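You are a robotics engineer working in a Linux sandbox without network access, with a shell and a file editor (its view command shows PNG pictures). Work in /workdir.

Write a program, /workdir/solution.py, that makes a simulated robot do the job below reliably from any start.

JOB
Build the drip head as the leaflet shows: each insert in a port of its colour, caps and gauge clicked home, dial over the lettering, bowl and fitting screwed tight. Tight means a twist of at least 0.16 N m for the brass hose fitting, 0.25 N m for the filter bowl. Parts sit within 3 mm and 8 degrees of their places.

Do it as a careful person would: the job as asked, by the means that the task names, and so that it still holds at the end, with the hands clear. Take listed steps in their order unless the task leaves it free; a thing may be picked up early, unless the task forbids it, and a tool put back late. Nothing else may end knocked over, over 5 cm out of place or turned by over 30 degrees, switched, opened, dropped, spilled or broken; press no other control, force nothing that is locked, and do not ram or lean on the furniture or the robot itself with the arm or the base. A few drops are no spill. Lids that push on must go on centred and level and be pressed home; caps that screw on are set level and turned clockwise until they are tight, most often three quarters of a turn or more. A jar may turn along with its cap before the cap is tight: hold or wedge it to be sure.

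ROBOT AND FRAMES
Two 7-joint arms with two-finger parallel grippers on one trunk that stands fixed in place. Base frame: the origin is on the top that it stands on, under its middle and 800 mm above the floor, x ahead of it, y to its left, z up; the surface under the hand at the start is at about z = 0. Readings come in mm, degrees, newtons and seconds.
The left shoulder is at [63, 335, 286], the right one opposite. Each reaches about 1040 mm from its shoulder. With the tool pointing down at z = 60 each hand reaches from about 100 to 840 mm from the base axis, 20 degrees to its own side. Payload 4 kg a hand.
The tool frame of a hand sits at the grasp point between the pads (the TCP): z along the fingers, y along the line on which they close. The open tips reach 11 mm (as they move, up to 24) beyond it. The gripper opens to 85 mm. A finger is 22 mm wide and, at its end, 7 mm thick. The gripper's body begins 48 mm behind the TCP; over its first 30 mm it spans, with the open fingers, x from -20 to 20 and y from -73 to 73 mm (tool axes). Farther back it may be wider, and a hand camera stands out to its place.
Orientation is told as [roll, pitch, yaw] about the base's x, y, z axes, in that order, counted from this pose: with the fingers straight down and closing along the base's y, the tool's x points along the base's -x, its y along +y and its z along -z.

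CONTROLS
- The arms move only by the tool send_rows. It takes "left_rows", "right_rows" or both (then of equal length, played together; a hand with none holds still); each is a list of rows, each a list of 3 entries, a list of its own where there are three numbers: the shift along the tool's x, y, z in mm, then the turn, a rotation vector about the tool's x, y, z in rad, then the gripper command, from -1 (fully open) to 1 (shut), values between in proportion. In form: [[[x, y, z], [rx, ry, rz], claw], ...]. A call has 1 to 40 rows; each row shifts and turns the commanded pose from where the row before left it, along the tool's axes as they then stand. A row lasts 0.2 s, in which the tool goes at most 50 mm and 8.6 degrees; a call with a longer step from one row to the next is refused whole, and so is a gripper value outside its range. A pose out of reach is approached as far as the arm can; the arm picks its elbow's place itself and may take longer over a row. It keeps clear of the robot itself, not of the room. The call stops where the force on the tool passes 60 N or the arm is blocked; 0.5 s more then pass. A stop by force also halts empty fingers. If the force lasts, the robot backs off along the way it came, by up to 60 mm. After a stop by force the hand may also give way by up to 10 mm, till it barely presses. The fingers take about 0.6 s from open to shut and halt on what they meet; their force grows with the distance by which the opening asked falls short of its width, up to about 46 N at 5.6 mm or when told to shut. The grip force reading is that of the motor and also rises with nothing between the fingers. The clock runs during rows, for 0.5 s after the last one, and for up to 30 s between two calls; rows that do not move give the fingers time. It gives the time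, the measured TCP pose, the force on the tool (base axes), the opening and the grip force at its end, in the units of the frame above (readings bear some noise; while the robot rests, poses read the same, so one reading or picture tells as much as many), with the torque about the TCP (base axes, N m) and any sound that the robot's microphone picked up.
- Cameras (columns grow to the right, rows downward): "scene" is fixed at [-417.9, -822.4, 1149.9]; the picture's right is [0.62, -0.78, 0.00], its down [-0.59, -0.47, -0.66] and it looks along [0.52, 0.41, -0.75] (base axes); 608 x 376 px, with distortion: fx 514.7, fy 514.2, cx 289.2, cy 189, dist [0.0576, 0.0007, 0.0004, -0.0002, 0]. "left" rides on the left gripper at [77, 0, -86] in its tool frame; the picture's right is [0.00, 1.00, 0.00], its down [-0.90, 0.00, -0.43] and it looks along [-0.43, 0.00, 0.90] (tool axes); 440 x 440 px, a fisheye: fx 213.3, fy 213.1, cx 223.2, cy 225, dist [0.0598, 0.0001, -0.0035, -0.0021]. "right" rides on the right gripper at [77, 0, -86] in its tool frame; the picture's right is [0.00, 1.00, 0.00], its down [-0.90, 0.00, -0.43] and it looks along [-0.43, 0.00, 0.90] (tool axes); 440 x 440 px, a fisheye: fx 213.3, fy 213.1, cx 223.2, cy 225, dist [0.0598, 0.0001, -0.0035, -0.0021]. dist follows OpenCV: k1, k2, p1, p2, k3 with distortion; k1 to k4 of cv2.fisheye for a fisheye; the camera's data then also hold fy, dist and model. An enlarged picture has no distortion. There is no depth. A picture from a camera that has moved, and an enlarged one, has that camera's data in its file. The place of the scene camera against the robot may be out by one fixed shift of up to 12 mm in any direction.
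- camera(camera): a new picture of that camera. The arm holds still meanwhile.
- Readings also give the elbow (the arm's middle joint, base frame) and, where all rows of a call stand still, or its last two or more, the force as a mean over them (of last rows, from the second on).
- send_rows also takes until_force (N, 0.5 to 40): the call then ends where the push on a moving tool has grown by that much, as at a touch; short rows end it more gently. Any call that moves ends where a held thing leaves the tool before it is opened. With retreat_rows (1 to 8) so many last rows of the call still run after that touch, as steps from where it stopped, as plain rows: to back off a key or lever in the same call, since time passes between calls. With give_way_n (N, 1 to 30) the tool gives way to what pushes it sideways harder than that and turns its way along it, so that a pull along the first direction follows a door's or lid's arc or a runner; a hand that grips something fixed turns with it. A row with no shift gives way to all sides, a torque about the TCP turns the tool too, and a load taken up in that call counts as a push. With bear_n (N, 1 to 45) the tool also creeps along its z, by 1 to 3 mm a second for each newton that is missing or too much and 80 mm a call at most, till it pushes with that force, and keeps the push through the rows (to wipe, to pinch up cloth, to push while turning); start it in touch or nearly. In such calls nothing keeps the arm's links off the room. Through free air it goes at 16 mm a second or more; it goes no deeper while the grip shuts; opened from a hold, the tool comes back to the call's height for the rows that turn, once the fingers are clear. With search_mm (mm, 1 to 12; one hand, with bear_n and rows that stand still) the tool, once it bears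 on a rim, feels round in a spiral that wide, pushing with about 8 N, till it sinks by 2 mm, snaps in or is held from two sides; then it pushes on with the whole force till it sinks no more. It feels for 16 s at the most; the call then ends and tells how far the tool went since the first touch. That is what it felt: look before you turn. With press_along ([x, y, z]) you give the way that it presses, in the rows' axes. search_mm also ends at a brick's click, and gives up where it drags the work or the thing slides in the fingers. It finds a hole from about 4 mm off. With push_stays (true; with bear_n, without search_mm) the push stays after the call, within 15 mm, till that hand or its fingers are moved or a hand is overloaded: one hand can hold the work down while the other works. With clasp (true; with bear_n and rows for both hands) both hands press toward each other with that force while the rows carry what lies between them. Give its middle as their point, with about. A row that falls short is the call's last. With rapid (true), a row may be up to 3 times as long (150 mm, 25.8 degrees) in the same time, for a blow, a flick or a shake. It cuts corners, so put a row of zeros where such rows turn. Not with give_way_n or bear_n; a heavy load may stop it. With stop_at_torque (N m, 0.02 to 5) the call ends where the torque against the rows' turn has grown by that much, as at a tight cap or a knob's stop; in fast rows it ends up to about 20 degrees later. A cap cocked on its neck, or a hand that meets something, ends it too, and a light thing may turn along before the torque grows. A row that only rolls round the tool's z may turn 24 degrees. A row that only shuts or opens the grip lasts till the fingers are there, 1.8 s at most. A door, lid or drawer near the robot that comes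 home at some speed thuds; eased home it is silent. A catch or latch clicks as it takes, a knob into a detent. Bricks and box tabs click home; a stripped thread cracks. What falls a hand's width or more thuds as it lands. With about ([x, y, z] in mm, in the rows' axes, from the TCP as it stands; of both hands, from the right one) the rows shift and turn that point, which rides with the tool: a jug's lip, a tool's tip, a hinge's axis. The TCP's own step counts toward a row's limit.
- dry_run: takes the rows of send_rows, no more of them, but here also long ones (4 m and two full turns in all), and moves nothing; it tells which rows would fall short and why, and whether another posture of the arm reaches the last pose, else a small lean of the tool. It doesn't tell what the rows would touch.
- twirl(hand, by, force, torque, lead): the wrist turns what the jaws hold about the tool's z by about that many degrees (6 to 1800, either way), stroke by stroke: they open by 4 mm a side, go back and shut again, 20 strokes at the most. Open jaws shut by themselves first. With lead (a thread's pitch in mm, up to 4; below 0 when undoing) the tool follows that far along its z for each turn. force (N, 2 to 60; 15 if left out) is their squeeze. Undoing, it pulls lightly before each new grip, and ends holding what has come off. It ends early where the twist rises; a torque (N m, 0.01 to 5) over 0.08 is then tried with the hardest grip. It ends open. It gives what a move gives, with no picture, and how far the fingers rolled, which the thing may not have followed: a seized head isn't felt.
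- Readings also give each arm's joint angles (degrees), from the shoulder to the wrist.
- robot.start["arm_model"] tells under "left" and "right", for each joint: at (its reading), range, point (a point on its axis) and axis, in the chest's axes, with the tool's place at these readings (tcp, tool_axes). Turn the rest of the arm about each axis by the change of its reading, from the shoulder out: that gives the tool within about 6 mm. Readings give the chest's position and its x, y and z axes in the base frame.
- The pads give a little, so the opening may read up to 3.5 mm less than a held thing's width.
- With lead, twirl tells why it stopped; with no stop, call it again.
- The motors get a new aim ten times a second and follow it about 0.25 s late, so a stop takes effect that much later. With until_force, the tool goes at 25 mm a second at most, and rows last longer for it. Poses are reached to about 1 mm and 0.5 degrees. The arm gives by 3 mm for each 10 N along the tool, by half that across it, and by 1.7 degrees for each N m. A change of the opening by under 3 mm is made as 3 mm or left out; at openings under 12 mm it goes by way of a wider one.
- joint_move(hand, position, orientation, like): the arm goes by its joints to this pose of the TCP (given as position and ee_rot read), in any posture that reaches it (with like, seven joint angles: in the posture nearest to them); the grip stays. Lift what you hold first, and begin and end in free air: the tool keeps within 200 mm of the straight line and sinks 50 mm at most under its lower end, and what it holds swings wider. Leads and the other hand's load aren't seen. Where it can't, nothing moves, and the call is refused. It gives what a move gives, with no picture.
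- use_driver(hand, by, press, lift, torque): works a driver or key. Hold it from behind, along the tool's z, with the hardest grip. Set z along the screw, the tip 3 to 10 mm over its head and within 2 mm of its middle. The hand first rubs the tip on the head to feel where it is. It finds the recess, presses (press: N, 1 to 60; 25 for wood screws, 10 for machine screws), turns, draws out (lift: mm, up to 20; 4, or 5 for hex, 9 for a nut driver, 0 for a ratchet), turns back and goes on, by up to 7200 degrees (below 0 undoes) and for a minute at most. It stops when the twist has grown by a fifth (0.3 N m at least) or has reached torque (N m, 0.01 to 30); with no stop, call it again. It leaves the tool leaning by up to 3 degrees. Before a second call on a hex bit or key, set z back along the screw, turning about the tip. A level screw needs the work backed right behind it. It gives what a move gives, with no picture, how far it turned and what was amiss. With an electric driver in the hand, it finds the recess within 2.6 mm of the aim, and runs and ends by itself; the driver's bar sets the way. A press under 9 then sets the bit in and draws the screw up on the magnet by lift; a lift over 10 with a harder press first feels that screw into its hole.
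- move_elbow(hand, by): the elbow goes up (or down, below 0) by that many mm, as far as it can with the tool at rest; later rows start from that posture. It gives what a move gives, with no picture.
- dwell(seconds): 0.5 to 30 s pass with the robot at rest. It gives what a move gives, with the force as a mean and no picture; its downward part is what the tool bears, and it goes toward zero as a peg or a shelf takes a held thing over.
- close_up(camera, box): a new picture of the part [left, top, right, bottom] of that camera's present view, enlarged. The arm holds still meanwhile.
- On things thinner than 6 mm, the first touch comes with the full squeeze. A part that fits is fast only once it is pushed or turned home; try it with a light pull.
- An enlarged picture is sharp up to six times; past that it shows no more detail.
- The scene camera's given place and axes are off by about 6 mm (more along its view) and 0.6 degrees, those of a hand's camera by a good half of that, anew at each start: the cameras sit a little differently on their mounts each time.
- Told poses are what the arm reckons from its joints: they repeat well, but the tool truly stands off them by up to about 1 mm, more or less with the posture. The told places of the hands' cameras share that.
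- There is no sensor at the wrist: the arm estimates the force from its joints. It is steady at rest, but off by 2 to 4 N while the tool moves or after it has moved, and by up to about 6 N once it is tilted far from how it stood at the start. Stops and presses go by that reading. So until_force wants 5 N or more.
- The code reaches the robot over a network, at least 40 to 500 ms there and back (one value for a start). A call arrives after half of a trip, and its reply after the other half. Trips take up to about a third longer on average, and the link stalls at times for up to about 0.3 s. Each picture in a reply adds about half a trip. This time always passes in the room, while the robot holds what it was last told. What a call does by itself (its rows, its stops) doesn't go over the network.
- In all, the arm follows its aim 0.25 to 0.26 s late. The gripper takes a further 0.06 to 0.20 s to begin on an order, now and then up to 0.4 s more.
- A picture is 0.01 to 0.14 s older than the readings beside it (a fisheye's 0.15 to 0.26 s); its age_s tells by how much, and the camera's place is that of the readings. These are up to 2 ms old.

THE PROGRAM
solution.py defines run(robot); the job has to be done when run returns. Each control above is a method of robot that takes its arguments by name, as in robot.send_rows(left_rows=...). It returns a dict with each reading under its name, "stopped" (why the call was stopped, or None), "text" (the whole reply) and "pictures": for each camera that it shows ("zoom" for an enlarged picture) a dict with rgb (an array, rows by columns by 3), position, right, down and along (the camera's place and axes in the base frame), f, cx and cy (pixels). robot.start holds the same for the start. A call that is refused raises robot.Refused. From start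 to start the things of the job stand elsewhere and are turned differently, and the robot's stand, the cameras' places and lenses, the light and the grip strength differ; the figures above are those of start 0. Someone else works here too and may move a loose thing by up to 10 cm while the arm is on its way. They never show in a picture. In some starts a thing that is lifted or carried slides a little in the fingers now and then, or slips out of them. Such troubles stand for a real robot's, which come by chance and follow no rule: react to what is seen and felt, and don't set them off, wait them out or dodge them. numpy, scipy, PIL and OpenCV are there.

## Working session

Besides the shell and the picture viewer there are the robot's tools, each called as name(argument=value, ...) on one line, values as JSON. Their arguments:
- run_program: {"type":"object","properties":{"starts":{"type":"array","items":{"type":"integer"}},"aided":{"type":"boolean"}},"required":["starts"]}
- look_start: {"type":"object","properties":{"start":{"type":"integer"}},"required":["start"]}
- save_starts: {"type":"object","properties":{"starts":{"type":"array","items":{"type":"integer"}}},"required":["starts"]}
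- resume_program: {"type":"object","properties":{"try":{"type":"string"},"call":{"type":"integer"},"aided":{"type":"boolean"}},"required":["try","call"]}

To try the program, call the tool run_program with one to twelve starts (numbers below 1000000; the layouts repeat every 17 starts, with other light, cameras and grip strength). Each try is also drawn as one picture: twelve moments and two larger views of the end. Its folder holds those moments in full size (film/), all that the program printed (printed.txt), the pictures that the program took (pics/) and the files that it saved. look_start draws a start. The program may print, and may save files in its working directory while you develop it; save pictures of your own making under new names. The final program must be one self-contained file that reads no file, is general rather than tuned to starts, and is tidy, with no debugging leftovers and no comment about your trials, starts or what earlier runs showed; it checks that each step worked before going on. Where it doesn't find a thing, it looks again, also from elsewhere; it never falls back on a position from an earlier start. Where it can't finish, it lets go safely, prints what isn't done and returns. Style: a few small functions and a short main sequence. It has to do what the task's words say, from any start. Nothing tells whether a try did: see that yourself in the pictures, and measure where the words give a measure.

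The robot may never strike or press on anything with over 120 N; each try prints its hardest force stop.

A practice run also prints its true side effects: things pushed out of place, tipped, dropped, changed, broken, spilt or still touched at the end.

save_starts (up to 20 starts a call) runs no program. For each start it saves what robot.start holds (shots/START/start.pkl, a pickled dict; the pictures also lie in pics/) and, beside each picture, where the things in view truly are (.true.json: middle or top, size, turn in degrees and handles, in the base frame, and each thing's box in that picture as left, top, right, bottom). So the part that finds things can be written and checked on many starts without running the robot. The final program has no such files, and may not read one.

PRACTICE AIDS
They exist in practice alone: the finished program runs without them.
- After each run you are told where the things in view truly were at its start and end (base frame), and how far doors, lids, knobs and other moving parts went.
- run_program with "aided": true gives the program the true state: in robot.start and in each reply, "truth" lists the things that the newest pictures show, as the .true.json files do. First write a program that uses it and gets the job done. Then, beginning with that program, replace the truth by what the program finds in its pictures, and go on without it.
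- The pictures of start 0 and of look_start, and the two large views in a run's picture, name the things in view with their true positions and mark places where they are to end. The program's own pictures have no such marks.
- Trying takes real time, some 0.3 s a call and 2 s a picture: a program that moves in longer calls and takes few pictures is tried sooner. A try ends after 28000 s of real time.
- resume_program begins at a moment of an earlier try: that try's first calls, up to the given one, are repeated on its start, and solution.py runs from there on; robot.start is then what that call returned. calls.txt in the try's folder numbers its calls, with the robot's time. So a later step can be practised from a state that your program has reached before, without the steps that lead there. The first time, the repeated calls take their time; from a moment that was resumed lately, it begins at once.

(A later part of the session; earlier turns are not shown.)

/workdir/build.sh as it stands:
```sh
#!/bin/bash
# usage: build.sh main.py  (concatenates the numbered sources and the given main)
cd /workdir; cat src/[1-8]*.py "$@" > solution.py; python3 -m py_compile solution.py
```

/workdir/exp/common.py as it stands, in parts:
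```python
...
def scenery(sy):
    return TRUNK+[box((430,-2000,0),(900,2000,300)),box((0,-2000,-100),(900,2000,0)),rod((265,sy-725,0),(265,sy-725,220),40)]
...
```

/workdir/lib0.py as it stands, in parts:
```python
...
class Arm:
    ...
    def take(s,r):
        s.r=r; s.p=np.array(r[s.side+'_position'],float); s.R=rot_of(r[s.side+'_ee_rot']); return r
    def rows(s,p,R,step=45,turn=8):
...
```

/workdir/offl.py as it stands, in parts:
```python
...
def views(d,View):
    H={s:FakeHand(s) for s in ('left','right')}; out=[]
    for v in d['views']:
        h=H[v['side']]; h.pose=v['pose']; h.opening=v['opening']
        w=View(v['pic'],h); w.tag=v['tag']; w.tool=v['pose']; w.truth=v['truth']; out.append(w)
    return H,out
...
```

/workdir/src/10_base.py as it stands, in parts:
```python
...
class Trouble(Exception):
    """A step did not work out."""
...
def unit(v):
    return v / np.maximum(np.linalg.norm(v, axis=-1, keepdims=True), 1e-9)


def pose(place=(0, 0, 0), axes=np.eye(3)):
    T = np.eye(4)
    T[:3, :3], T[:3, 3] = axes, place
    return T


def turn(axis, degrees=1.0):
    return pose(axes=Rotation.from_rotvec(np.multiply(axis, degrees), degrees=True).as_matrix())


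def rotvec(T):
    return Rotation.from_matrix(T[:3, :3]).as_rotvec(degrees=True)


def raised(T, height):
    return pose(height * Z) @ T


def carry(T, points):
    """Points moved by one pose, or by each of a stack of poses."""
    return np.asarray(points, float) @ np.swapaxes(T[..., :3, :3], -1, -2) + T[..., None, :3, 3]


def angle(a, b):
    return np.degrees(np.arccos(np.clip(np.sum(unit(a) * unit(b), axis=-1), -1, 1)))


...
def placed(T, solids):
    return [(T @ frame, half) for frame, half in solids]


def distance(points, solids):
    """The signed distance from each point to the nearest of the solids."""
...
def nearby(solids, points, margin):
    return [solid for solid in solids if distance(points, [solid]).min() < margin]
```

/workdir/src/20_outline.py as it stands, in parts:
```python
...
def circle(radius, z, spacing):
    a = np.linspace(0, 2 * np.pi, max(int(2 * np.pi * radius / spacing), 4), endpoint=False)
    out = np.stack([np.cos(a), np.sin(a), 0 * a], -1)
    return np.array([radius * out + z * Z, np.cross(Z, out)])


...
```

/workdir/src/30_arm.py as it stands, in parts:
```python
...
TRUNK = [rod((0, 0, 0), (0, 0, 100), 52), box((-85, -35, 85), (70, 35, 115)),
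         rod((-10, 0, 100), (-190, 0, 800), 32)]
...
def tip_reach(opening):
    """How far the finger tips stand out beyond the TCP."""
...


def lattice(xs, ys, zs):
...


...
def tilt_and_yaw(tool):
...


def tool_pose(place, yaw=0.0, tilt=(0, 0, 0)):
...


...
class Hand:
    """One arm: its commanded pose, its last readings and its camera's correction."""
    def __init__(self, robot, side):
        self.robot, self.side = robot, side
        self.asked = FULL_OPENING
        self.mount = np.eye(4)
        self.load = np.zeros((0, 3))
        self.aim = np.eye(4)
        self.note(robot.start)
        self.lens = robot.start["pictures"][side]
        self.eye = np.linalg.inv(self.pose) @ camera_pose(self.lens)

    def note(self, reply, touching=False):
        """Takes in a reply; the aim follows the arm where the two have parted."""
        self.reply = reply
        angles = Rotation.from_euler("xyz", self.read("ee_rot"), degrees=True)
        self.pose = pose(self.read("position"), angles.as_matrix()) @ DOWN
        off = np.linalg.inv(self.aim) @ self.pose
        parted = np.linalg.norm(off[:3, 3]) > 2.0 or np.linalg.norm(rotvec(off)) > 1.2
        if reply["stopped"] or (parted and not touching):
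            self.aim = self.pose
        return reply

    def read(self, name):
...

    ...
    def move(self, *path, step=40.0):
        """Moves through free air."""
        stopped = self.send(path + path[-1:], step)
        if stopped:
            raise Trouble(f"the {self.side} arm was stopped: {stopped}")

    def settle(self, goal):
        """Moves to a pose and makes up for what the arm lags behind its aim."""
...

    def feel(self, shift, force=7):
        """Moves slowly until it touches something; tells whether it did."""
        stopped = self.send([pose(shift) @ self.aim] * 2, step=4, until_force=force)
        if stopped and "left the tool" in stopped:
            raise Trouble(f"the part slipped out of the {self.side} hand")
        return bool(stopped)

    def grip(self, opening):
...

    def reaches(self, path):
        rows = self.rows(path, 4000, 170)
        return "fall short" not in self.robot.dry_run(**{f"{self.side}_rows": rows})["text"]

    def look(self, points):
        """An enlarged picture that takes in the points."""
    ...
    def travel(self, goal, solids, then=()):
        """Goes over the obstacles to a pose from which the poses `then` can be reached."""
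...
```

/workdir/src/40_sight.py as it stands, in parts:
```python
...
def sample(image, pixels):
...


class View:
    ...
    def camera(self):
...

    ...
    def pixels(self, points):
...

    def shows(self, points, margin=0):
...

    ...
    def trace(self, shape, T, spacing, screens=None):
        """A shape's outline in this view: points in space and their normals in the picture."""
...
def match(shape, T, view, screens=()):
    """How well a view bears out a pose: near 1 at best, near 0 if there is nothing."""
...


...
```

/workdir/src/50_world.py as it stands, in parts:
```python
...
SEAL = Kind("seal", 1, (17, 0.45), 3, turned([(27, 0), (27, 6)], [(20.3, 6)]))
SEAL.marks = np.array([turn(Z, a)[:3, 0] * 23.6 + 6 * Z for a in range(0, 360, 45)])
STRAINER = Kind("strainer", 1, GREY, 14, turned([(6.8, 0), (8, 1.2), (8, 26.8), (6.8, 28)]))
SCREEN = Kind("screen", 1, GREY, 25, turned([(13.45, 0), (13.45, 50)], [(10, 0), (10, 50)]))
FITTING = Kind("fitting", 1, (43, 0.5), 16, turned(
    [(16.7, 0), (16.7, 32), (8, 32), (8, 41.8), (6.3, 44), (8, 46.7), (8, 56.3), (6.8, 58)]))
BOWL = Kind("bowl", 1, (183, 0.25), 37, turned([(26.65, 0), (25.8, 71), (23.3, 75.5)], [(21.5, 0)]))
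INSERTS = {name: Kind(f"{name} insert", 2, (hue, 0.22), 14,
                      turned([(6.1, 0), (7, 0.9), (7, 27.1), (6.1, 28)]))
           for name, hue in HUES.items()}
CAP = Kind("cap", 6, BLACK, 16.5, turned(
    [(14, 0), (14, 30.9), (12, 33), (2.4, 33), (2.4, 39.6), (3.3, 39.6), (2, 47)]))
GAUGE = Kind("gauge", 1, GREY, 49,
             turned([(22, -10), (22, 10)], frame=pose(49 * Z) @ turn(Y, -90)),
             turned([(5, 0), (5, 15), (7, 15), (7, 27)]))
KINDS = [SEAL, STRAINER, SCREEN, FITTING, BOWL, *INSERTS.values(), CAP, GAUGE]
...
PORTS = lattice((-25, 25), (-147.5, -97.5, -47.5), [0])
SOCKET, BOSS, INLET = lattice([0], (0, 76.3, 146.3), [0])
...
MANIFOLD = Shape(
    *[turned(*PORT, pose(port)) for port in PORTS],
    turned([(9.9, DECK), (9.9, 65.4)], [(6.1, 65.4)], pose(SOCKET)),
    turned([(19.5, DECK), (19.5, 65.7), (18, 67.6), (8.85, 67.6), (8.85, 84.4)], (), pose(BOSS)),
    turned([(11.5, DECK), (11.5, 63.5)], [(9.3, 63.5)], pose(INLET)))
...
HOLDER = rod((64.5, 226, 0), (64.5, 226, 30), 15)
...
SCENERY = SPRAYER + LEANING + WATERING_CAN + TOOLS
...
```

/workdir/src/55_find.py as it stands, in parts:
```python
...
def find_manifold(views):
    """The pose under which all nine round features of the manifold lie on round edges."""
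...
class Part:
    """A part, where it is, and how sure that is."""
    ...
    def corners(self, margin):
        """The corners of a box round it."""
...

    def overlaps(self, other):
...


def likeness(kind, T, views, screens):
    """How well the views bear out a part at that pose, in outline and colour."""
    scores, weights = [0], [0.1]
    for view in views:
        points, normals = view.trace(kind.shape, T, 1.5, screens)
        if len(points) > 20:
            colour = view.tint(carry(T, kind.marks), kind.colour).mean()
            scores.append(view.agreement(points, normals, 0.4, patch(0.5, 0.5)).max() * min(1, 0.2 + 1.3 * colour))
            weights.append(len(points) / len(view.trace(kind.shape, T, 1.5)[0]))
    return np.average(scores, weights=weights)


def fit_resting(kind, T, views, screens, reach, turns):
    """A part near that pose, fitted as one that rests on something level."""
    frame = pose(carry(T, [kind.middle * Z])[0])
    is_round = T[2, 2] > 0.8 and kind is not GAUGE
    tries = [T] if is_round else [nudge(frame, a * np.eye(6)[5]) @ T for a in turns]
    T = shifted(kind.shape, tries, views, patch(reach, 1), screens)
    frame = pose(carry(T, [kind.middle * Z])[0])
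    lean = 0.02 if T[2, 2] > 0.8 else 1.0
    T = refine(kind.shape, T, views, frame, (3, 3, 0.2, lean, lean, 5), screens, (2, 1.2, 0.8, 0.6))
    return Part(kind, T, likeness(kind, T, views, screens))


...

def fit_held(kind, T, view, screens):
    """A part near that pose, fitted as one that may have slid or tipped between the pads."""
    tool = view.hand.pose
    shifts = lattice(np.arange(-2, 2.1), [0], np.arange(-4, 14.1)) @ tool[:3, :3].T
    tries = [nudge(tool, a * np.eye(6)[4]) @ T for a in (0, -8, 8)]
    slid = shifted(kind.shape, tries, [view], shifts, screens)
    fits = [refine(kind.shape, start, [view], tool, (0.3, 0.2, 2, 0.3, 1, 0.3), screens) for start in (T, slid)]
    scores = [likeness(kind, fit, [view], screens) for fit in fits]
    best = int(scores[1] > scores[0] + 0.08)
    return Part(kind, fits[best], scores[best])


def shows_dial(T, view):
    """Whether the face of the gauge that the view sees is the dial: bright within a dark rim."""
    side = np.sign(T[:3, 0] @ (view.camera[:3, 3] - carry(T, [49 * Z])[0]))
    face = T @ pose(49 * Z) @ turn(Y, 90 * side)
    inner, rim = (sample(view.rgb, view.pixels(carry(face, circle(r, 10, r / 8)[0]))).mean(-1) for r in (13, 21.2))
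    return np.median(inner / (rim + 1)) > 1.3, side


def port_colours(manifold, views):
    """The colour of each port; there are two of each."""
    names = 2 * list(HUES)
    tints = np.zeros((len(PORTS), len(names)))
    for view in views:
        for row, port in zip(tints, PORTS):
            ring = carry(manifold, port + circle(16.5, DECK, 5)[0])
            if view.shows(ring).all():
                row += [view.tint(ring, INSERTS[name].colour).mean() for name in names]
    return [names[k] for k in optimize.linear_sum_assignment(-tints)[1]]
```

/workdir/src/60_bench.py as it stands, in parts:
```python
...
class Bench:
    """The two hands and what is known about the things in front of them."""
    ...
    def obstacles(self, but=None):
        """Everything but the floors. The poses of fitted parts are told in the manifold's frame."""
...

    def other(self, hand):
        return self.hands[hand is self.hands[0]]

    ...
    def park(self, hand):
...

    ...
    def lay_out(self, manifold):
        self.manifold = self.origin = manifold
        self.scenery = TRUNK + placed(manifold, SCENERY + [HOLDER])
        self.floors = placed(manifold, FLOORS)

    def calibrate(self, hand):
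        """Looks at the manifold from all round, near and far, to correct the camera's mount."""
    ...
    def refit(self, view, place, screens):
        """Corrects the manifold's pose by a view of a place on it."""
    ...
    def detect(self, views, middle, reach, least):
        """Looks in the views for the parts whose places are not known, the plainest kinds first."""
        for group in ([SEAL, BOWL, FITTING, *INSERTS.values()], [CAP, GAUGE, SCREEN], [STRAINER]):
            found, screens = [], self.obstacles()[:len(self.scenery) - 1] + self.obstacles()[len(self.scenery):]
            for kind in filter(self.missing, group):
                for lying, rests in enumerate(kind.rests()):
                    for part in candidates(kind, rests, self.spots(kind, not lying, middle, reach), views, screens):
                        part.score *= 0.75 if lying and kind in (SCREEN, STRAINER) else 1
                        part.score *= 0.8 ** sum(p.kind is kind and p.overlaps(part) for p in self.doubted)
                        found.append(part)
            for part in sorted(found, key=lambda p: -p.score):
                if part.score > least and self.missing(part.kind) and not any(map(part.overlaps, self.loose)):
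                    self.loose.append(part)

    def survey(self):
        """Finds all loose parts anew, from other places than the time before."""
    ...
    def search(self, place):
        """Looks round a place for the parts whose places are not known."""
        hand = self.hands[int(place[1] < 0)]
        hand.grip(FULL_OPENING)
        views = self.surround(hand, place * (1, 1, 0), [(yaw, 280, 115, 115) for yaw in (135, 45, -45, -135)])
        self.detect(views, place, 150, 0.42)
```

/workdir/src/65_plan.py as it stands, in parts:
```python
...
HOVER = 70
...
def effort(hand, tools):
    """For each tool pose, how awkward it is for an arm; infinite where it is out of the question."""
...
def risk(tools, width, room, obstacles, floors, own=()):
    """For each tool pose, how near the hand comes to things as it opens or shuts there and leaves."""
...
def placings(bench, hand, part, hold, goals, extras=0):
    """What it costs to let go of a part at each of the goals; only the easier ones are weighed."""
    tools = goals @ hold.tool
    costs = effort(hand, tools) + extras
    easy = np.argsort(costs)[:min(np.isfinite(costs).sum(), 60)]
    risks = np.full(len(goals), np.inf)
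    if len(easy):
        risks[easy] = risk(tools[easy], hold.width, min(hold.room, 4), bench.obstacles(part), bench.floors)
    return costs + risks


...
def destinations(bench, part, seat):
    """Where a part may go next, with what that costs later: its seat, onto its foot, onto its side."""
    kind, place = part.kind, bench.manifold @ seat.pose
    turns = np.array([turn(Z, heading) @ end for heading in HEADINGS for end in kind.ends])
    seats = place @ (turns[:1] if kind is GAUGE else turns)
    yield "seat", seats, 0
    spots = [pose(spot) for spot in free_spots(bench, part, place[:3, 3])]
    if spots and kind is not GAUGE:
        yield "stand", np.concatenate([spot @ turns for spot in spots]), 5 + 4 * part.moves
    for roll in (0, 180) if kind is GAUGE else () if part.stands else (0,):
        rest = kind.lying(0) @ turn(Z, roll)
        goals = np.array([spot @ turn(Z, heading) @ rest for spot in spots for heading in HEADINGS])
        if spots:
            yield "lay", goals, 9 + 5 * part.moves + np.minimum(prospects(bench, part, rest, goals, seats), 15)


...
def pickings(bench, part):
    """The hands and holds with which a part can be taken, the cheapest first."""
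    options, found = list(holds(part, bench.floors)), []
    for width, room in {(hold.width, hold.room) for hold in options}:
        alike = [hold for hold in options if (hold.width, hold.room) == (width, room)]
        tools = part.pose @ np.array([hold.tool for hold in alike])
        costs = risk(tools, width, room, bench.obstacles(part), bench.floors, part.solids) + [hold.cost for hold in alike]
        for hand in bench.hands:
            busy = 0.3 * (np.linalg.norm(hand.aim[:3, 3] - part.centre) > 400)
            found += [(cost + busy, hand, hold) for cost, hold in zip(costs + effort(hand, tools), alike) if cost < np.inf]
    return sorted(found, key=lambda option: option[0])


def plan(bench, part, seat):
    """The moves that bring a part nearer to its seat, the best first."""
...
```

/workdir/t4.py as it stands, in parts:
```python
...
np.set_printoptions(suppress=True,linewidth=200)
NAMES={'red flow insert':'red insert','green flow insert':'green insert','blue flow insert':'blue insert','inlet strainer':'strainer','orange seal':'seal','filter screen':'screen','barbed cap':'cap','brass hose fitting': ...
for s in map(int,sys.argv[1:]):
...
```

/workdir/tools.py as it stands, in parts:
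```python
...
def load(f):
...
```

```bash
cd /workdir && python3 - <<'EOF'
def sub(f,a,b):
    s=open(f).read(); assert s.count(a)==1,(f,a,s.count(a)); open(f,'w').write(s.replace(a,b))
f='src/65_plan.py'
sub(f,'hold.width, min(hold.room, 4), bench','hold.width, hold.room, bench')
sub(f,'''    yield "seat", seats, 0
''','''    if kind is seat.kind:
        yield "seat", seats, 0
''')
sub(f,'''            busy = 0.3 * (np.linalg.norm(hand.aim[:3, 3] - part.centre) > 400)
            found += [(cost + busy, hand, hold) for cost, hold in zip(costs + effort(hand, tools), alike) if cost < np.inf]
''','''            totals = costs + effort(hand, tools) + 0.3 * (np.linalg.norm(hand.aim[:3, 3] - part.centre) > 400)
            for T in hand.failures:
                totals += 3 * (np.linalg.norm(tools - T, axis=1) < (0.6, 0.6, 0.4, 40)).all(1)
            found += [(total, hand, hold) for total, hold in zip(totals, alike) if total < np.inf]
''')
f='src/30_arm.py'
sub(f,'''        self.load = np.zeros((0, 3))
''','''        self.load = np.zeros((0, 3))
        self.failures = []
''')
f='src/55_find.py'
s=open(f).read()
i=s.index('def shows_dial'); j=s.index('def port_colours')
s=s[:i]+'''def dial_forward(T, views):
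    """The gauge's pose, turned round if its dial, bright within a dark rim, shows on the other side."""
    evidence = 0
    for view in views:
        facing = T[:3, 0] @ unit(view.camera[:3, 3] - carry(T, [49 * Z])[0])
        face = T @ pose(49 * Z) @ turn(Y, np.copysign(90, facing))
        rings = [carry(face, circle(r, 10, r / 8)[0]) for r in (13, 21.2)]
        if abs(facing) > 0.25 and view.shows(rings[1]).all():
            inner, rim = (sample(view.rgb, view.pixels(ring)).mean(-1) for ring in rings)
            evidence += facing * np.clip(np.median(inner / (rim + 1)) - 1.25, -0.25, 0.25)
    return T @ turn(Z, 180 * (evidence > 0.02))


'''+s[j:]
s=s.replace('''    return Part(kind, T, likeness(kind, T, views, screens))
''','''    return Part(kind, dial_forward(T, views) if kind is GAUGE else T, likeness(kind, T, views, screens))
''')
open(f,'w').write(s)
f='src/60_bench.py'
sub(f,'''        self.scenery = TRUNK + placed(manifold, SCENERY + [HOLDER])
''','''        self.scenery = TRUNK + placed(manifold, SCENERY + [HOLDER])
''')
sub(f,'''    def other(self, hand):''','''    def screens(self, but=None):
        """What can hide a part from a camera."""
        return [solid for solid in self.obstacles(but) if solid is not self.scenery[-1]]

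    def other(self, hand):''')
sub(f,'self.obstacles()[:len(self.scenery) - 1] + self.obstacles()[len(self.scenery):]','self.screens()')
sub(f,'''        self.detect(views, place, 150, 0.42)
''','''        self.detect(views, place, 150, 0.42)

    def choose(self, kind):
        """The loose part of a kind to go on with: one already moved, or else the freest."""
        for _ in range(3):
            parts = [part for part in self.loose if part.kind is kind]
            if parts:
                return max(parts, key=lambda part: 100 * (part.moves > 0) + 50 * part.score - 30 * self.doubts(part)
                           + min(distance(part.centre, self.obstacles(part)), 50))
            self.survey()
        raise Trouble(f"no loose {kind.name} is to be seen")

    def doubts(self, part):
        return sum(other.kind is part.kind and other.overlaps(part) for other in self.doubted)
''')
sub(f,"0.8 ** sum(p.kind is kind and p.overlaps(part) for p in self.doubted)","0.9 ** self.doubts(part)")
EOF
cat > src/70_work.py <<'EOF'


# ---------------------------------------------------------------- moving parts

# The heights of a part's foot: clear of its seat, at rest on it, and home.
DEPTHS = {SEAL: (88.5, 88.5, 49), STRAINER: (63.5, 49, 49), FITTING: (77, 57, 52), SCREEN: (84.4, 67.6, 67.6),
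          BOWL: (117.6, 60.2, 54.5), CAP: (77, 50, 49), GAUGE: (65.4, 50, 48.3),
          **dict.fromkeys(INSERTS.values(), (63.2, 49, 49))}


class Seat:
    """Where on the manifold a part belongs."""

    def __init__(self, kind, place):
        self.kind, self.place = kind, place
        self.clear, self.rest, self.home = DEPTHS[kind]
        self.pose = pose(place + self.rest * Z)


def inspect(bench, hand, part):
    """Looks at a part from close by and corrects its pose; tells how far out that was."""
    view = hand.look(part.corners(22))
    screens = nearby(bench.screens(part), np.linspace(part.centre, view.camera[:3, 3], 8), 60)
    turns = (0, -10, 10) if part.stands or len(part.kind.ends) == 2 else (0, -10, 10, 180)
    seen = fit_resting(part.kind, part.pose, [view], screens, 8, turns)
    if seen.score < 0.4:
        raise Trouble(f"the {part.kind.name} is not where it was seen")
    error = np.linalg.norm(seen.corners(0) - part.corners(0), axis=1).max()
    part.pose, part.score = seen.pose, seen.score
    return error


def reach_for(bench, part, moves):
    """Brings an open hand over a part, for the best of the moves that an arm can make."""
    tried = []
    for move in moves:
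        hand, tool = move.hand, part.pose @ move.hold.tool
        if len(tried) < 12 and not any(h is hand and np.allclose(T[:3, :3], tool[:3, :3], atol=0.2) for h, T in tried):
            tried.append((hand, tool))
            hand.asked = move.hold.width + 2 * move.hold.room
            if bench.travel(hand, tool @ pose(-HOVER * Z), [tool, raised(tool, 60)]):
                return move
    raise Trouble(f"neither hand gets at the {part.kind.name}")


def approach(bench, part, seat):
    """Chooses a move, and chooses again as long as a close look finds the part otherwise than thought."""
    for allowed in (3, 4, 6, 8):
        move = reach_for(bench, part, plan(bench, part, seat))
        if inspect(bench, move.hand, part) < allowed:
            return move
    raise Trouble(f"the {part.kind.name} does not keep its place")


def take(move, part):
    """Grips a part and lifts it; notes how it lies in the hand."""
    hand, hold = move.hand, move.hold
    tool = part.pose @ hold.tool
    hand.failures.append(tool)
    hand.settle(tool @ pose(-45 * Z))
    hand.feel(45 * tool[:3, 2])
    miss = carry(np.linalg.inv(tool), hand.pose[:3, 3][None])[0]
    if abs(miss[2]) > 3 or abs(hand.grip(hold.width - 6) - hold.width) > 4:
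        let_go(move)
        raise Trouble(f"the fingers did not close on the {part.kind.name}")
    move.source, move.grasp = hand.aim, np.linalg.inv(hold.tool @ pose(miss * (1, 0, 1)))
    hand.load = Part(part.kind, move.grasp).corners(0)
    hand.move(raised(hand.aim, 20), raised(hand.aim, 60), step=15)


def let_go(move):
    hand = move.hand
    hand.load = np.zeros((0, 3))
    hand.grip(move.hold.width + 2 * move.hold.room)
    hand.move(hand.aim @ pose(-20 * Z), hand.aim @ pose(-HOVER * Z), step=15)


def bring(bench, move, part, height):
    """Carries the held part to a place over the best goal that the arm can reach."""
    for goal in move.goals[:20]:
        tool = goal @ move.hold.tool
        if bench.travel(move.hand, raised(tool, height), [tool, tool @ pose(-HOVER * Z)], part):
            return goal
    raise Trouble(f"the {move.hand.side} arm cannot bring the {part.kind.name} where it has to go")


def check_grasp(move, part, also=np.zeros((0, 3))):
    """Looks at the held part, which may have slid, and at some points near it."""
    hand = move.hand
    held = Part(part.kind, hand.pose @ move.grasp)
    view = hand.look(np.vstack([held.corners(12), also]))
    if abs(hand.read("opening") - move.hold.width) > 4:
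        raise Trouble(f"the {part.kind.name} is no longer held as it was")
    if part.kind is not SEAL:
        seen = fit_held(part.kind, held.pose, view, [])
        if seen.score > 0.3:
            move.grasp = np.linalg.inv(hand.pose) @ seen.pose
    return view


def put_down(bench, move, part):
    """Sets the held part down on the bench."""
    hand = move.hand
    goal = bring(bench, move, part, 30)
    check_grasp(move, part)
    hand.settle(raised(goal @ np.linalg.inv(move.grasp), 8))
    hand.feel(-16 * Z, 5)
    part.pose = pose((hand.pose @ move.grasp - goal)[:3, 3] * (1, 1, 0)) @ goal
    part.moves += 1
    let_go(move)


def insert(bench, move, part, seat):
    """Lowers the held part into its seat and lets go of it."""
    hand, clear = move.hand, seat.clear - seat.rest
    goal = bring(bench, move, part, clear + 14)
    goal = np.linalg.inv(bench.manifold) @ goal
    for attempt in range(3):
        view = check_grasp(move, part, carry(bench.manifold, seat.place + lattice((-28, 28), (-28, 28), [55])))
        bench.refit(view, seat.place, Part(part.kind, hand.pose @ move.grasp).solids)
        tool = bench.manifold @ goal @ np.linalg.inv(move.grasp)
        hand.settle(raised(tool, clear + 4 * (clear > 0)))
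        if part.kind is SEAL:
            return let_go(move)
        hand.feel(-(clear + 9) * Z, 6)
        if hand.pose[2, 3] - tool[2, 3] > 4 and attempt:
            hand.send([hand.aim] * 3, bear_n=8, search_mm=4, press_along=(-hand.aim[2, :3]).tolist())
        if hand.pose[2, 3] - tool[2, 3] < 4:
            return let_go(move)
        hand.move(raised(tool, clear + 14), step=10)
    raise Trouble(f"the {part.kind.name} does not go into its seat")


def is_seated(bench, seat, views):
    """Whether the views show a part at rest in the seat."""
    screens = nearby(bench.screens(), carry(bench.manifold, [seat.place + 90 * Z]), 100)
    heights = np.linspace(49, 67.6, 7) if seat.kind is SEAL else [seat.rest]
    return max(likeness(seat.kind, bench.manifold @ pose(seat.place + z * Z), views, screens) for z in heights) > 0.3


def recover(bench, move, part):
    """Puts back a part that is still held, and looks for it anew."""
    place = part.centre
    if move and len(move.hand.load):
        hand = move.hand
        place = hand.pose[:3, 3]
        if hand.grip(hand.asked) > hand.asked + 2.5:
            hand.move(raised(hand.aim, 25), step=10)
            if bench.travel(hand, raised(move.source, 30), but=part):
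                place = part.centre
            hand.feel(-hand.pose[2, 3] * Z)
        let_go(move)
    bench.loose.remove(part)
    bench.doubted.append(part)
    bench.search(place)


def deliver(bench, seat):
    """Brings a part to its seat, by way of the bench if it has to be turned or freed first."""
    for _ in range(12):
        part, move = bench.choose(seat.kind), None
        try:
            move = approach(bench, part, seat)
            take(move, part)
            if move.purpose != "seat":
                put_down(bench, move, part)
                move.hand.failures.pop()
                continue
            insert(bench, move, part, seat)
            if not is_seated(bench, seat, [move.hand.look(Part(seat.kind, bench.manifold @ seat.pose).corners(25))]):
                raise Trouble(f"the {seat.kind.name} is not to be seen in its seat")
            bench.loose.remove(part)
            return
        except Trouble as trouble:
            print(f"Trying again: {trouble}.")
            recover(bench, move, part)
    raise Trouble(f"the {seat.kind.name} could not be brought to its seat")


# ---------------------------------------------------------------- making parts fast

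def stand_over(bench, seat, tips, opening, leans):
    """Brings a hand's finger tips to a place over a seat, from which they can go down to a height."""
    spot = carry(bench.manifold, [seat.place + tips * Z])[0]
    tools = np.array([tool_pose(spot, yaw) @ turn(Y, lean) @ pose((-8 * np.sign(lean), 0, -tip_reach(opening)))
                      for yaw in HEADINGS for lean in leans])
    risks = risk(tools, opening, 2, bench.obstacles(), bench.floors).clip(0, 20)
    options = [(cost + 2 * (np.linalg.norm(hand.aim[:3, 3] - spot) > 200)
                + np.linalg.norm(hand.aim[:3, :3] - tool[:3, :3]) / 5, hand, tool)
               for hand in bench.hands for cost, tool in zip(effort(hand, tools) + risks, tools) if cost < np.inf]
    for _, hand, tool in sorted(options, key=lambda option: option[0])[:30]:
        hand.asked = opening
        if bench.travel(hand, raised(tool, 45), [raised(tool, -3)]):
            return hand, tool
    raise Trouble(f"neither hand gets over the {seat.kind.name}")


def press(bench, seat, opening):
    """Presses a part home with the finger tips."""
    hand, tool = stand_over(bench, seat, seat.home + (33 if seat.kind is CAP else seat.kind.height), opening, (0, -8, 8))
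    hand.settle(raised(tool, 22 if seat.kind is SEAL else 8))
    unloaded, clicked = hand.read("force"), False
    for _ in range(30):
        force = hand.read("force") - unloaded
        if clicked or force[2] > 52 or hand.pose[2, 3] < tool[2, 3] - 4:
            break
        hand.send([pose(force * (0.1, 0.1, 0) - 3 * Z) @ hand.aim], touching=True)
        clicked = "snap" in hand.reply.get("heard", "")
    short = hand.pose[2, 3] - tool[2, 3]
    hand.move(raised(tool, 10), raised(tool, 50), step=10)
    return abs(short) < 2 if seat.kind is SEAL else clicked


def screw(bench, seat, torque):
    """Turns a part clockwise till it is tight."""
    kind = seat.kind
    hand, tool = stand_over(bench, seat, seat.rest + (40 if kind is BOWL else 12), 2 * kind.radius + 12, [0])
    hand.settle(raised(tool, 30))
    hand.feel(-30 * Z)
    for _ in range(4):
        reply = hand.note(hand.robot.twirl(hand=hand.side, by=720, force=30, torque=torque, lead=3))
        hand.aim = hand.pose
        if "rose to the torque" in reply["text"]:
            break
    hand.asked = 2 * kind.radius + 12
    hand.move(raised(hand.aim, 20), raised(hand.aim, 70), step=15)
    return "rose to the torque" in reply["text"]


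def fit(bench, kind, place, fasten=None, *how):
    """Fits one part and makes it fast."""
    seat = Seat(kind, place)
    deliver(bench, seat)
    if fasten and not any(fasten(bench, seat, *how) for _ in range(3)):
        raise Trouble(f"the {kind.name} is not fast")
    bench.fitted.append(Part(kind, pose(place + seat.home * Z)))
EOF
cat > src/80_main.py <<'EOF'


def run(robot):
    bench = Bench(robot)
    try:
        bench.find_manifold()
        poses = [bench.calibrate(hand) for hand in bench.hands[::-1]]
        bench.lay_out(poses[0])
        colours = port_colours(bench.manifold, bench.survey())
        fit(bench, SEAL, BOSS, press, 42)
        fit(bench, STRAINER, INLET)
        fit(bench, FITTING, INLET, screw, 0.28)
        fit(bench, SCREEN, BOSS)
        fit(bench, BOWL, BOSS, screw, 0.4)
        for port, colour in zip(PORTS, colours):
            fit(bench, INSERTS[colour], port)
        for port in PORTS:
            fit(bench, CAP, port, press, 10)
        fit(bench, GAUGE, SOCKET, press, 0)
    except Trouble as trouble:
        print(f"Not done: {trouble}.")
    for hand in bench.hands:
        bench.park(hand)
EOF
cat > exp/dbg.py <<'EOF'


# ---- development tracing
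import pickle, time, sys
np.set_printoptions(suppress=True, precision=1, linewidth=200)
NAMES={'red flow insert':'red insert','green flow insert':'green insert','blue flow insert':'blue insert','inlet strainer':'strainer','orange seal':'seal','filter screen':'screen','barbed cap':'cap','brass hose fitting':'fitting','filter bowl':'bowl','pressure gauge':'gauge'}
G=dict(n=0,calls=0,pics=0,t0=time.time(),truth=[],clock=0,views=[])
def log(*a): print(f"[{G['calls']} {G['clock']:.0f}s {time.time()-G['t0']:.0f}r]",*a,flush=True)
def terr(kind,T):
    c=carry(T,[kind.height/2*Z])[0]
    L=[(np.linalg.norm(c-t['centre']),t) for t in G['truth'] if NAMES.get(t['name'])==kind.name]
    if not L: return ''
    d,t=min(L,key=lambda x:x[0]); return f"err {c-t['centre']} tilt {t.get('tilt')}"
def shot(tag,view,items):
    im=view.rgb[:,:,::-1].astype(np.uint8).copy()
    for shape,T,col in items:
        for u in view.pixels(view.trace(shape,T,2.0,[])[0]): cv2.circle(im,(int(round(u[0])),int(round(u[1]))),0,col,-1)
    G['n']+=1; cv2.putText(im,f"{G['n']} {tag}",(3,14),0,0.5,(0,255,255),1); cv2.imwrite(f"d{G['n']:03d}.jpg",im,[1,92]); return f"#{G['n']}"
def tl(T): return f"t{angle(T[:3,2],-Z):.0f}{'u' if T[2,0]>0.05 else 'd' if T[2,0]<-0.05 else ''}y{tilt_and_yaw(T)[1]:.0f}"
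def wrap(owner,name):
    def deco(f):
        orig=getattr(owner,name) if owner else globals()[name]
        g=lambda *a,**k: f(orig,*a,**k)
        setattr(owner,name,g) if owner else globals().__setitem__(name,g)
    return deco
class Spy:
    def __init__(s,r): s.r=r; s.start=r.start; s.Refused=r.Refused; G['truth']=r.start.get('truth',[])
    def __getattr__(s,n):
        def f(**k):
            r=getattr(s.r,n)(**k); G['calls']+=1
            G['truth']=r.get('truth') or G['truth']; G['clock']=r.get('clock',G['clock'])
            if n=='twirl' or 'search_mm' in k: log('   ',n,r['stopped'],{a:b for a,b in r.items() if not a.startswith(('left','right','chest','clock','text','pictures','truth','stopped'))},[r[x] for x in r if x.endswith('_position') and (k.get('hand','?') in x or x[:-9]+'_rows' in k)])
            elif r.get('heard') or r.get('stopped') and 'changed by' not in r['stopped']: log('    !',r.get('heard'),r.get('stopped'))
            if n=='dry_run' and 'fall short' in r['text']: G['dry']=G.get('dry',0)+1; G['why']=r['text']
            return r
        return f
@wrap(Hand,'look')
def _(o,h,p):
    G['view']=o(h,p); return G['view']
@wrap(Bench,'detect')
def _(o,b,views,*a):
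    old=list(b.loose); o(b,views,*a)
    for p in b.loose:
        if p not in old: log('  found',p.kind.name,p.centre,'|' if p.stands else '_',f'{p.score:.2f}',terr(p.kind,p.pose))
    if len(views)<=4:
        for v in views: shot('search',v,[(p.kind.shape,p.pose,(0,0,255)) for p in b.loose])
@wrap(None,'reach_for')
def _(o,b,part,moves):
    G['dry']=0
    try: m=o(b,part,moves)
    except Trouble: log('  noway',len(moves),G['dry'],G.get('why','')[:300]); raise
    log(f"{part.kind.name} {part.centre} {m.purpose} {m.hand.side} cost {m.cost:.1f} (#{moves.index(m)}, dry {G['dry']}) {tl(part.pose@m.hold.tool)} > {tl(m.goals[0]@m.hold.tool)} w{m.hold.width} r{m.hold.room}"); return m
@wrap(None,'fit_resting')
def _(o,*a):
    G['seen']=o(*a); return G['seen']
@wrap(None,'inspect')
def _(o,b,h,part):
    old=part.pose; e=-1
    try: e=o(b,h,part); return e
    finally: log(f"  inspect {G['seen'].score:.2f} moved {e:.1f}",terr(part.kind,G['seen'].pose),shot('inspect',G['view'],[(part.kind.shape,G['seen'].pose,(0,0,255))]))
@wrap(None,'fit_held')
def _(o,kind,T,view,scr):
    p=o(kind,T,view,scr); h=view.hand.pose; c=[kind.middle*Z]
    log(f"  held {p.score:.2f} slid {(carry(p.pose,c)-carry(T,c))[0]@h[:3,:3]} rot {rotvec(p.pose@np.linalg.inv(T))@h[:3,:3]} op {view.hand.read('opening')}",terr(kind,p.pose),shot('held',view,[(kind.shape,p.pose,(0,0,255))])); return p
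@wrap(Bench,'refit')
def _(o,b,view,place,scr):
    old=b.manifold
    try: o(b,view,place,scr)
    finally: log(f"  refit {match(MANIFOLD,b.manifold,view,scr):.2f} by {(carry(b.manifold,[place])-carry(old,[place]))[0]} at {carry(b.manifold,[place])[0]} yaw {rotvec(b.manifold)[2]:.2f}",shot('refit',view,[(MANIFOLD,b.manifold,(0,255,255))]))
@wrap(Hand,'feel')
def _(o,h,shift,*a):
    p=h.pose[:3,3]; r=o(h,shift,*a); log(f"  feel {r} went {(h.pose[:3,3]-p)@unit(shift):.1f}/{np.linalg.norm(shift):.0f} side {h.pose[:3,3]-p-unit(shift)*((h.pose[:3,3]-p)@unit(shift))} F {h.read('force')}"); return r
@wrap(None,'is_seated')
def _(o,b,seat,views):
    sc=[]; ol=likeness
    globals()['likeness']=lambda *a:(sc.append(ol(*a)),sc[-1])[1]
    r=o(b,seat,views); globals()['likeness']=ol
    T=b.manifold@seat.pose; log('  seated',r,np.array(sc)*100,terr(seat.kind,T),shot('seated',views[0],[(seat.kind.shape,T,(0,0,255))])); return r
@wrap(None,'press')
def _(o,b,seat,*a):
    tr=[]; os=Hand.send
    def send(h,*a,**k):
        r=os(h,*a,**k)
        if k.get('touching'): tr.append(f"{h.pose[2,3]-tip_reach(h.asked):.1f}:{h.read('force')[2]:.0f}"); G['F']=h.read('force'); G['tl']=h.side+tl(h.pose)
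        return r
    Hand.send=send
    try: r=o(b,seat,*a)
    finally: Hand.send=os
    log('  press',r,G['tl'],' '.join(tr),G['F'],terr(seat.kind,b.manifold@pose(seat.place+seat.home*Z))); return r
@wrap(None,'screw')
def _(o,b,seat,*a):
    r=o(b,seat,*a); log('  screw',r,terr(seat.kind,b.manifold@pose(seat.place+seat.home*Z))); return r
@wrap(None,'fit')
def _(o,b,kind,place,*a):
    G['step']=G.get('step',0)+1
    if G['step']>G.get('skip',0):
        o(b,kind,place,*a)
        pickle.dump(dict(step=G['step'],calls=G['calls'],M=b.manifold,O=b.origin,loose=[(p.kind.name,p.pose,p.score) for p in b.loose],fitted=[(p.kind.name,p.pose) for p in b.fitted],mounts=[h.mount for h in b.hands]),open(f"state{G['step']:02d}.pkl",'wb'))
        log('DONE',G['step'],kind.name)
@wrap(None,'run')
def _(o,robot):
    o(Spy(robot)); log('end')
EOF
./build.sh exp/dbg.py && echo ok
```

```text
ok
```

run_program(starts=[0], aided=true)

```text
start 0: the program ran to its end; ended at 250 s after 145 calls; force stops 0; side effects: none; picture: runs/028_start0/film.png
truly, at the start (base frame, mm): red flow insert middle [249.0, -427.0, 27.0], turned -33.0 degrees; green flow insert middle [190.0, -524.0, 14.0], turned -43.0 degrees; blue flow insert middle [400.0, -368.0, 27.0], turned 155.0 degrees; blue flow insert middle [288.0, -469.0, 27.0], turned -151.0 degrees; red flow insert middle [213.0, -480.0, 27.0], turned 80.0 degrees; green flow insert middle [379.0, -540.0, 7.0], turned -179.0 degrees; inlet strainer middle [244.0, 93.0, 27.0], turned -161.0 degrees; orange seal middle [298.0, 145.0, 24.0], turned -90.0 degrees; filter screen middle [203.0, -18.0, 38.0], turned -13.0 degrees; barbed cap middle [108.0, -423.0, 14.0], turned 23.0 degrees; barbed cap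 middle [205.0, -243.0, 37.0], turned -90.0 degrees; barbed cap middle [256.0, -386.0, 27.0], turned -13.0 degrees; barbed cap middle [181.0, -563.0, 14.0], turned 58.0 degrees; barbed cap middle [165.0, -466.0, 15.0], turned -102.0 degrees; barbed cap middle [141.0, -515.0, 14.0], turned 8.0 degrees; brass hose fitting middle [167.0, 206.0, 17.0], turned -72.0 degrees
truly, at the end (base frame, mm): red flow insert middle [249.0, -427.0, 27.0], turned -33.0 degrees; green flow insert middle [190.0, -524.0, 14.0], turned -43.0 degrees; blue flow insert middle [400.0, -368.0, 27.0], turned 155.0 degrees; blue flow insert middle [288.0, -469.0, 27.0], turned -151.0 degrees; red flow insert middle [213.0, -480.0, 27.0], turned 80.0 degrees; green flow insert middle [379.0, -540.0, 7.0], turned -179.0 degrees; inlet strainer middle [244.0, 93.0, 27.0], turned -161.0 degrees; orange seal middle [298.0, -84.0, 52.0], turned -45.0 degrees; filter screen middle [203.0, -18.0, 38.0], turned -13.0 degrees; barbed cap middle [108.0, -423.0, 14.0], turned 23.0 degrees; barbed cap middle [205.0, -243.0, 37.0], turned -90.0 degrees; barbed cap middle [256.0, -386.0, 27.0], turned -13.0 degrees; barbed cap middle [181.0, -563.0, 14.0], turned 58.0 degrees; barbed cap middle [165.0, -467.0, 15.0], turned -101.0 degrees; barbed cap middle [141.0, -515.0, 14.0], turned 8.0 degrees; brass hose fitting middle [167.0, 206.0, 17.0], turned -72.0 degrees
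[101 153s 177r]   found seal [299.3 145.   24. ] | 0.89 err [ 1.3  0.  -0. ] tilt 0
[101 153s 177r]   found red insert [ 248.6 -426.6   27. ] | 0.85 err [-0.4  0.4 -0. ] tilt 0
[101 153s 177r]   found green insert [ 378.4 -538.7    7. ] _ 0.84 err [-0.6  1.3 -0. ] tilt 90
[101 153s 177r]   found blue insert [ 287.5 -467.9   27. ] | 0.82 err [-0.5  1.1 -0. ] tilt 0
[101 153s 177r]   found green insert [ 190.  -523.3   14. ] | 0.78 err [-0.   0.7 -0. ] tilt 0
[101 153s 177r]   found blue insert [ 400.1 -366.8   27. ] | 0.74 err [ 0.1  1.2 -0. ] tilt 0
[101 153s 177r]   found red insert [ 212.8 -479.2   27. ] | 0.73 err [-0.2  0.8  0. ] tilt 0
[101 153s 177r]   found bowl [373.5 148.9  50.1] | 0.71 
[101 153s 177r]   found fitting [180.  210.7  16.7] _ 0.69 err [ 0.5  0.8 -0.2] tilt 90
[101 153s 177r]   found screen [202.8 -17.   38. ] | 0.73 err [-0.2  1.  -0. ] tilt 0
[101 153s 177r]   found gauge [363.   67.8  62. ] | 0.67 
[101 153s 177r]   found cap [ 158.9 -463.4   14. ] _ 0.67 err [ 0.6  0.6 -0.9] tilt 87
[101 153s 177r]   found cap [ 257.4 -377.8   27. ] _ 0.65 err [-0.2  1.3  0. ] tilt 90
[101 153s 177r]   found cap [ 204.8 -241.9   29.5] | 0.64 err [-0.2  1.1 -0.5] tilt 0
[101 153s 177r]   found cap [ 134.1 -514.9   14. ] _ 0.63 err [ 0.   1.1 -0. ] tilt 90
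[101 153s 177r]   found cap [ 177.7 -568.5   14. ] _ 0.58 err [0.5 0.4 0. ] tilt 90
[101 153s 177r]   found cap [ 101.9 -424.8   13.9] _ 0.56 err [ 0.3  0.9 -0. ] tilt 90
[101 153s 177r]   found strainer [243.6  93.5  27. ] | 0.73 err [-0.4  0.5  0. ] tilt 0
[104 194s 204r] seal [299.3 145.   24. ] seat left cost 1.8 (#0, dry 0) t0y0 > t0y45 w26 r19
[105 194s 205r]   inspect 0.86 moved 1.0 err [ 0.5 -0.6  0. ] tilt 0 #1
[109 201s 211r]   feel False went 46.1/45 side [-0.4  0.3 -0. ] F [ 2.  -1.4  2.1]
[114 209s 230r]   refit 0.78 by [ 0.3 -0.8 -0. ] at [298.2 -83.   -0. ] yaw -0.06 #2
[120 216s 240r]   seated True [56.  61.3 65.5 72.2 76.7 74.5 38.4] err [ 1.2  1.  25.5] tilt 9 #3
[143 242s 301r]     ! None stopped in row 4 (left hand): the held thing left the tool; the commanded pose is now the measured one
Not done: the left arm was stopped: stopped in row 4 (left hand): the held thing left the tool; the commanded pose is now the measured one.
[145 250s 307r] end
```

```bash
cd /workdir && cat > ed.py <<'EOF'
def sub(f,a,b):
    f=[x for x in __import__('glob').glob('/workdir/src/*')+__import__('glob').glob('/workdir/exp/*') if f in x][0]
    s=open(f).read(); assert s.count(a)==1,(f,a,s.count(a)); open(f,'w').write(s.replace(a,b))
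EOF
python3 - <<'EOF'
from ed import sub
sub('30_','''        stopped = self.send(path + path[-1:], step)
''','''        stopped = self.send(path + path[-1:], step)
        if stopped and "left the tool" in stopped and not len(self.load):
            stopped = self.send(path + path[-1:], step)
''')
sub('30_','''        if stopped and "left the tool" in stopped:
            raise''','''        if stopped and "left the tool" in stopped and len(self.load):
            raise''')
sub('70_','''    for _ in range(30):
        force = hand.read("force") - unloaded
        if clicked or force[2] > 52 or''','''    for _ in range(20):
        force = hand.read("force") - unloaded
        if clicked or force[2] > 49 or''')
sub('70_','force * (0.1, 0.1, 0) - 3 * Z','force * (0.1, 0.1, 0) - (5 if force[2] < 42 else 3) * Z')
sub('dbg','''def log(*a): print(f"[{G['calls']} {G['clock']:.0f}s {time.time()-G['t0']:.0f}r]",*a,flush=True)''','''def log(*a):
    with open('log.txt','a') as f: _print(f"[{G['calls']} {G['clock']:.0f}s {time.time()-G['t0']:.0f}r]",*a,file=f)
import builtins
_print=builtins.print
def print(*a): log('>>>',*a); _print(*a)
class Pk(pickle.Pickler):
    def persistent_id(s,o): return ('k',o.name) if isinstance(o,Kind) else ('r',0) if isinstance(o,Spy) else ('c',o.__name__) if isinstance(o,type) and o.__name__ in ('Bench','Hand','Part') else None
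class Un(pickle.Unpickler):
    def persistent_load(s,p): return [k for k in KINDS if k.name==p[1]][0] if p[0]=='k' else G['robot'] if p[0]=='r' else globals()[p[1]]
def save(b): Pk(open(f"state{G.get('step',0):02d}.pkl",'wb')).dump((G['calls'],G.get('step',0),G['colours'],b.__dict__))''')
s=open('exp/dbg.py').read()
s=s[:s.index("@wrap(None,'fit')")]+'''@wrap(None,'port_colours')
def _(o,*a):
    if not RESUME: G['colours']=o(*a); log(G['colours'])
    return G['colours']
@wrap(None,'fit')
def _(o,b,kind,place,*a):
    if G.get('step',0)==0 and not RESUME: save(b); log('SAVED 0')
    G['step']=G.get('step',0)+1
    if G['step']>G.get('skip',0) and (not ONLY or G['step'] in ONLY):
        o(b,kind,place,*a); save(b); log('DONE',G['step'],kind.name)
@wrap(None,'run')
def _(o,robot):
    G['robot']=Spy(robot)
    if RESUME:
        G['calls'],G['skip'],G['colours'],d=Un(open(RESUME,'rb')).load(); survey=Bench.survey
        Bench.__init__=lambda b,r: b.__dict__.update(d)
        Bench.find_manifold=Bench.calibrate=Bench.lay_out=lambda *a: None
        Bench.survey=lambda b: survey(b) if G.get('step') else None
    try: o(G['robot'])
    finally: log('end')
'''
open('exp/dbg.py','w').write(s)
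EOF
cat > mk.sh <<'EOF'
#!/bin/bash
# usage: mk.sh [state.pkl|-] [steps]   (development build with tracing)
cd /workdir; R=None; [ -n "$1" ] && [ "$1" != - ] && R="'/workdir/$1'"
echo "RESUME=$R; ONLY=[$2]" > /tmp/cfg.py; ./build.sh /tmp/cfg.py exp/dbg.py
EOF
chmod +x mk.sh; ./mk.sh; head -5 runs/028_start0/calls.txt; sed -n 100,112p runs/028_start0/calls.txt
```

```text
1 1.0 s send_rows
2 2.3 s send_rows
3 2.5 s dry_run
4 11.1 s send_rows
5 12.4 s send_rows
100 153.4 s close_up
101 153.6 s close_up
102 183.9 s dry_run
103 193.0 s send_rows
104 194.2 s send_rows
105 194.4 s close_up
106 195.8 s send_rows
107 196.9 s send_rows
108 197.9 s send_rows
109 201.2 s send_rows
110 204.3 s send_rows
111 206.2 s send_rows
112 206.3 s dry_run
```

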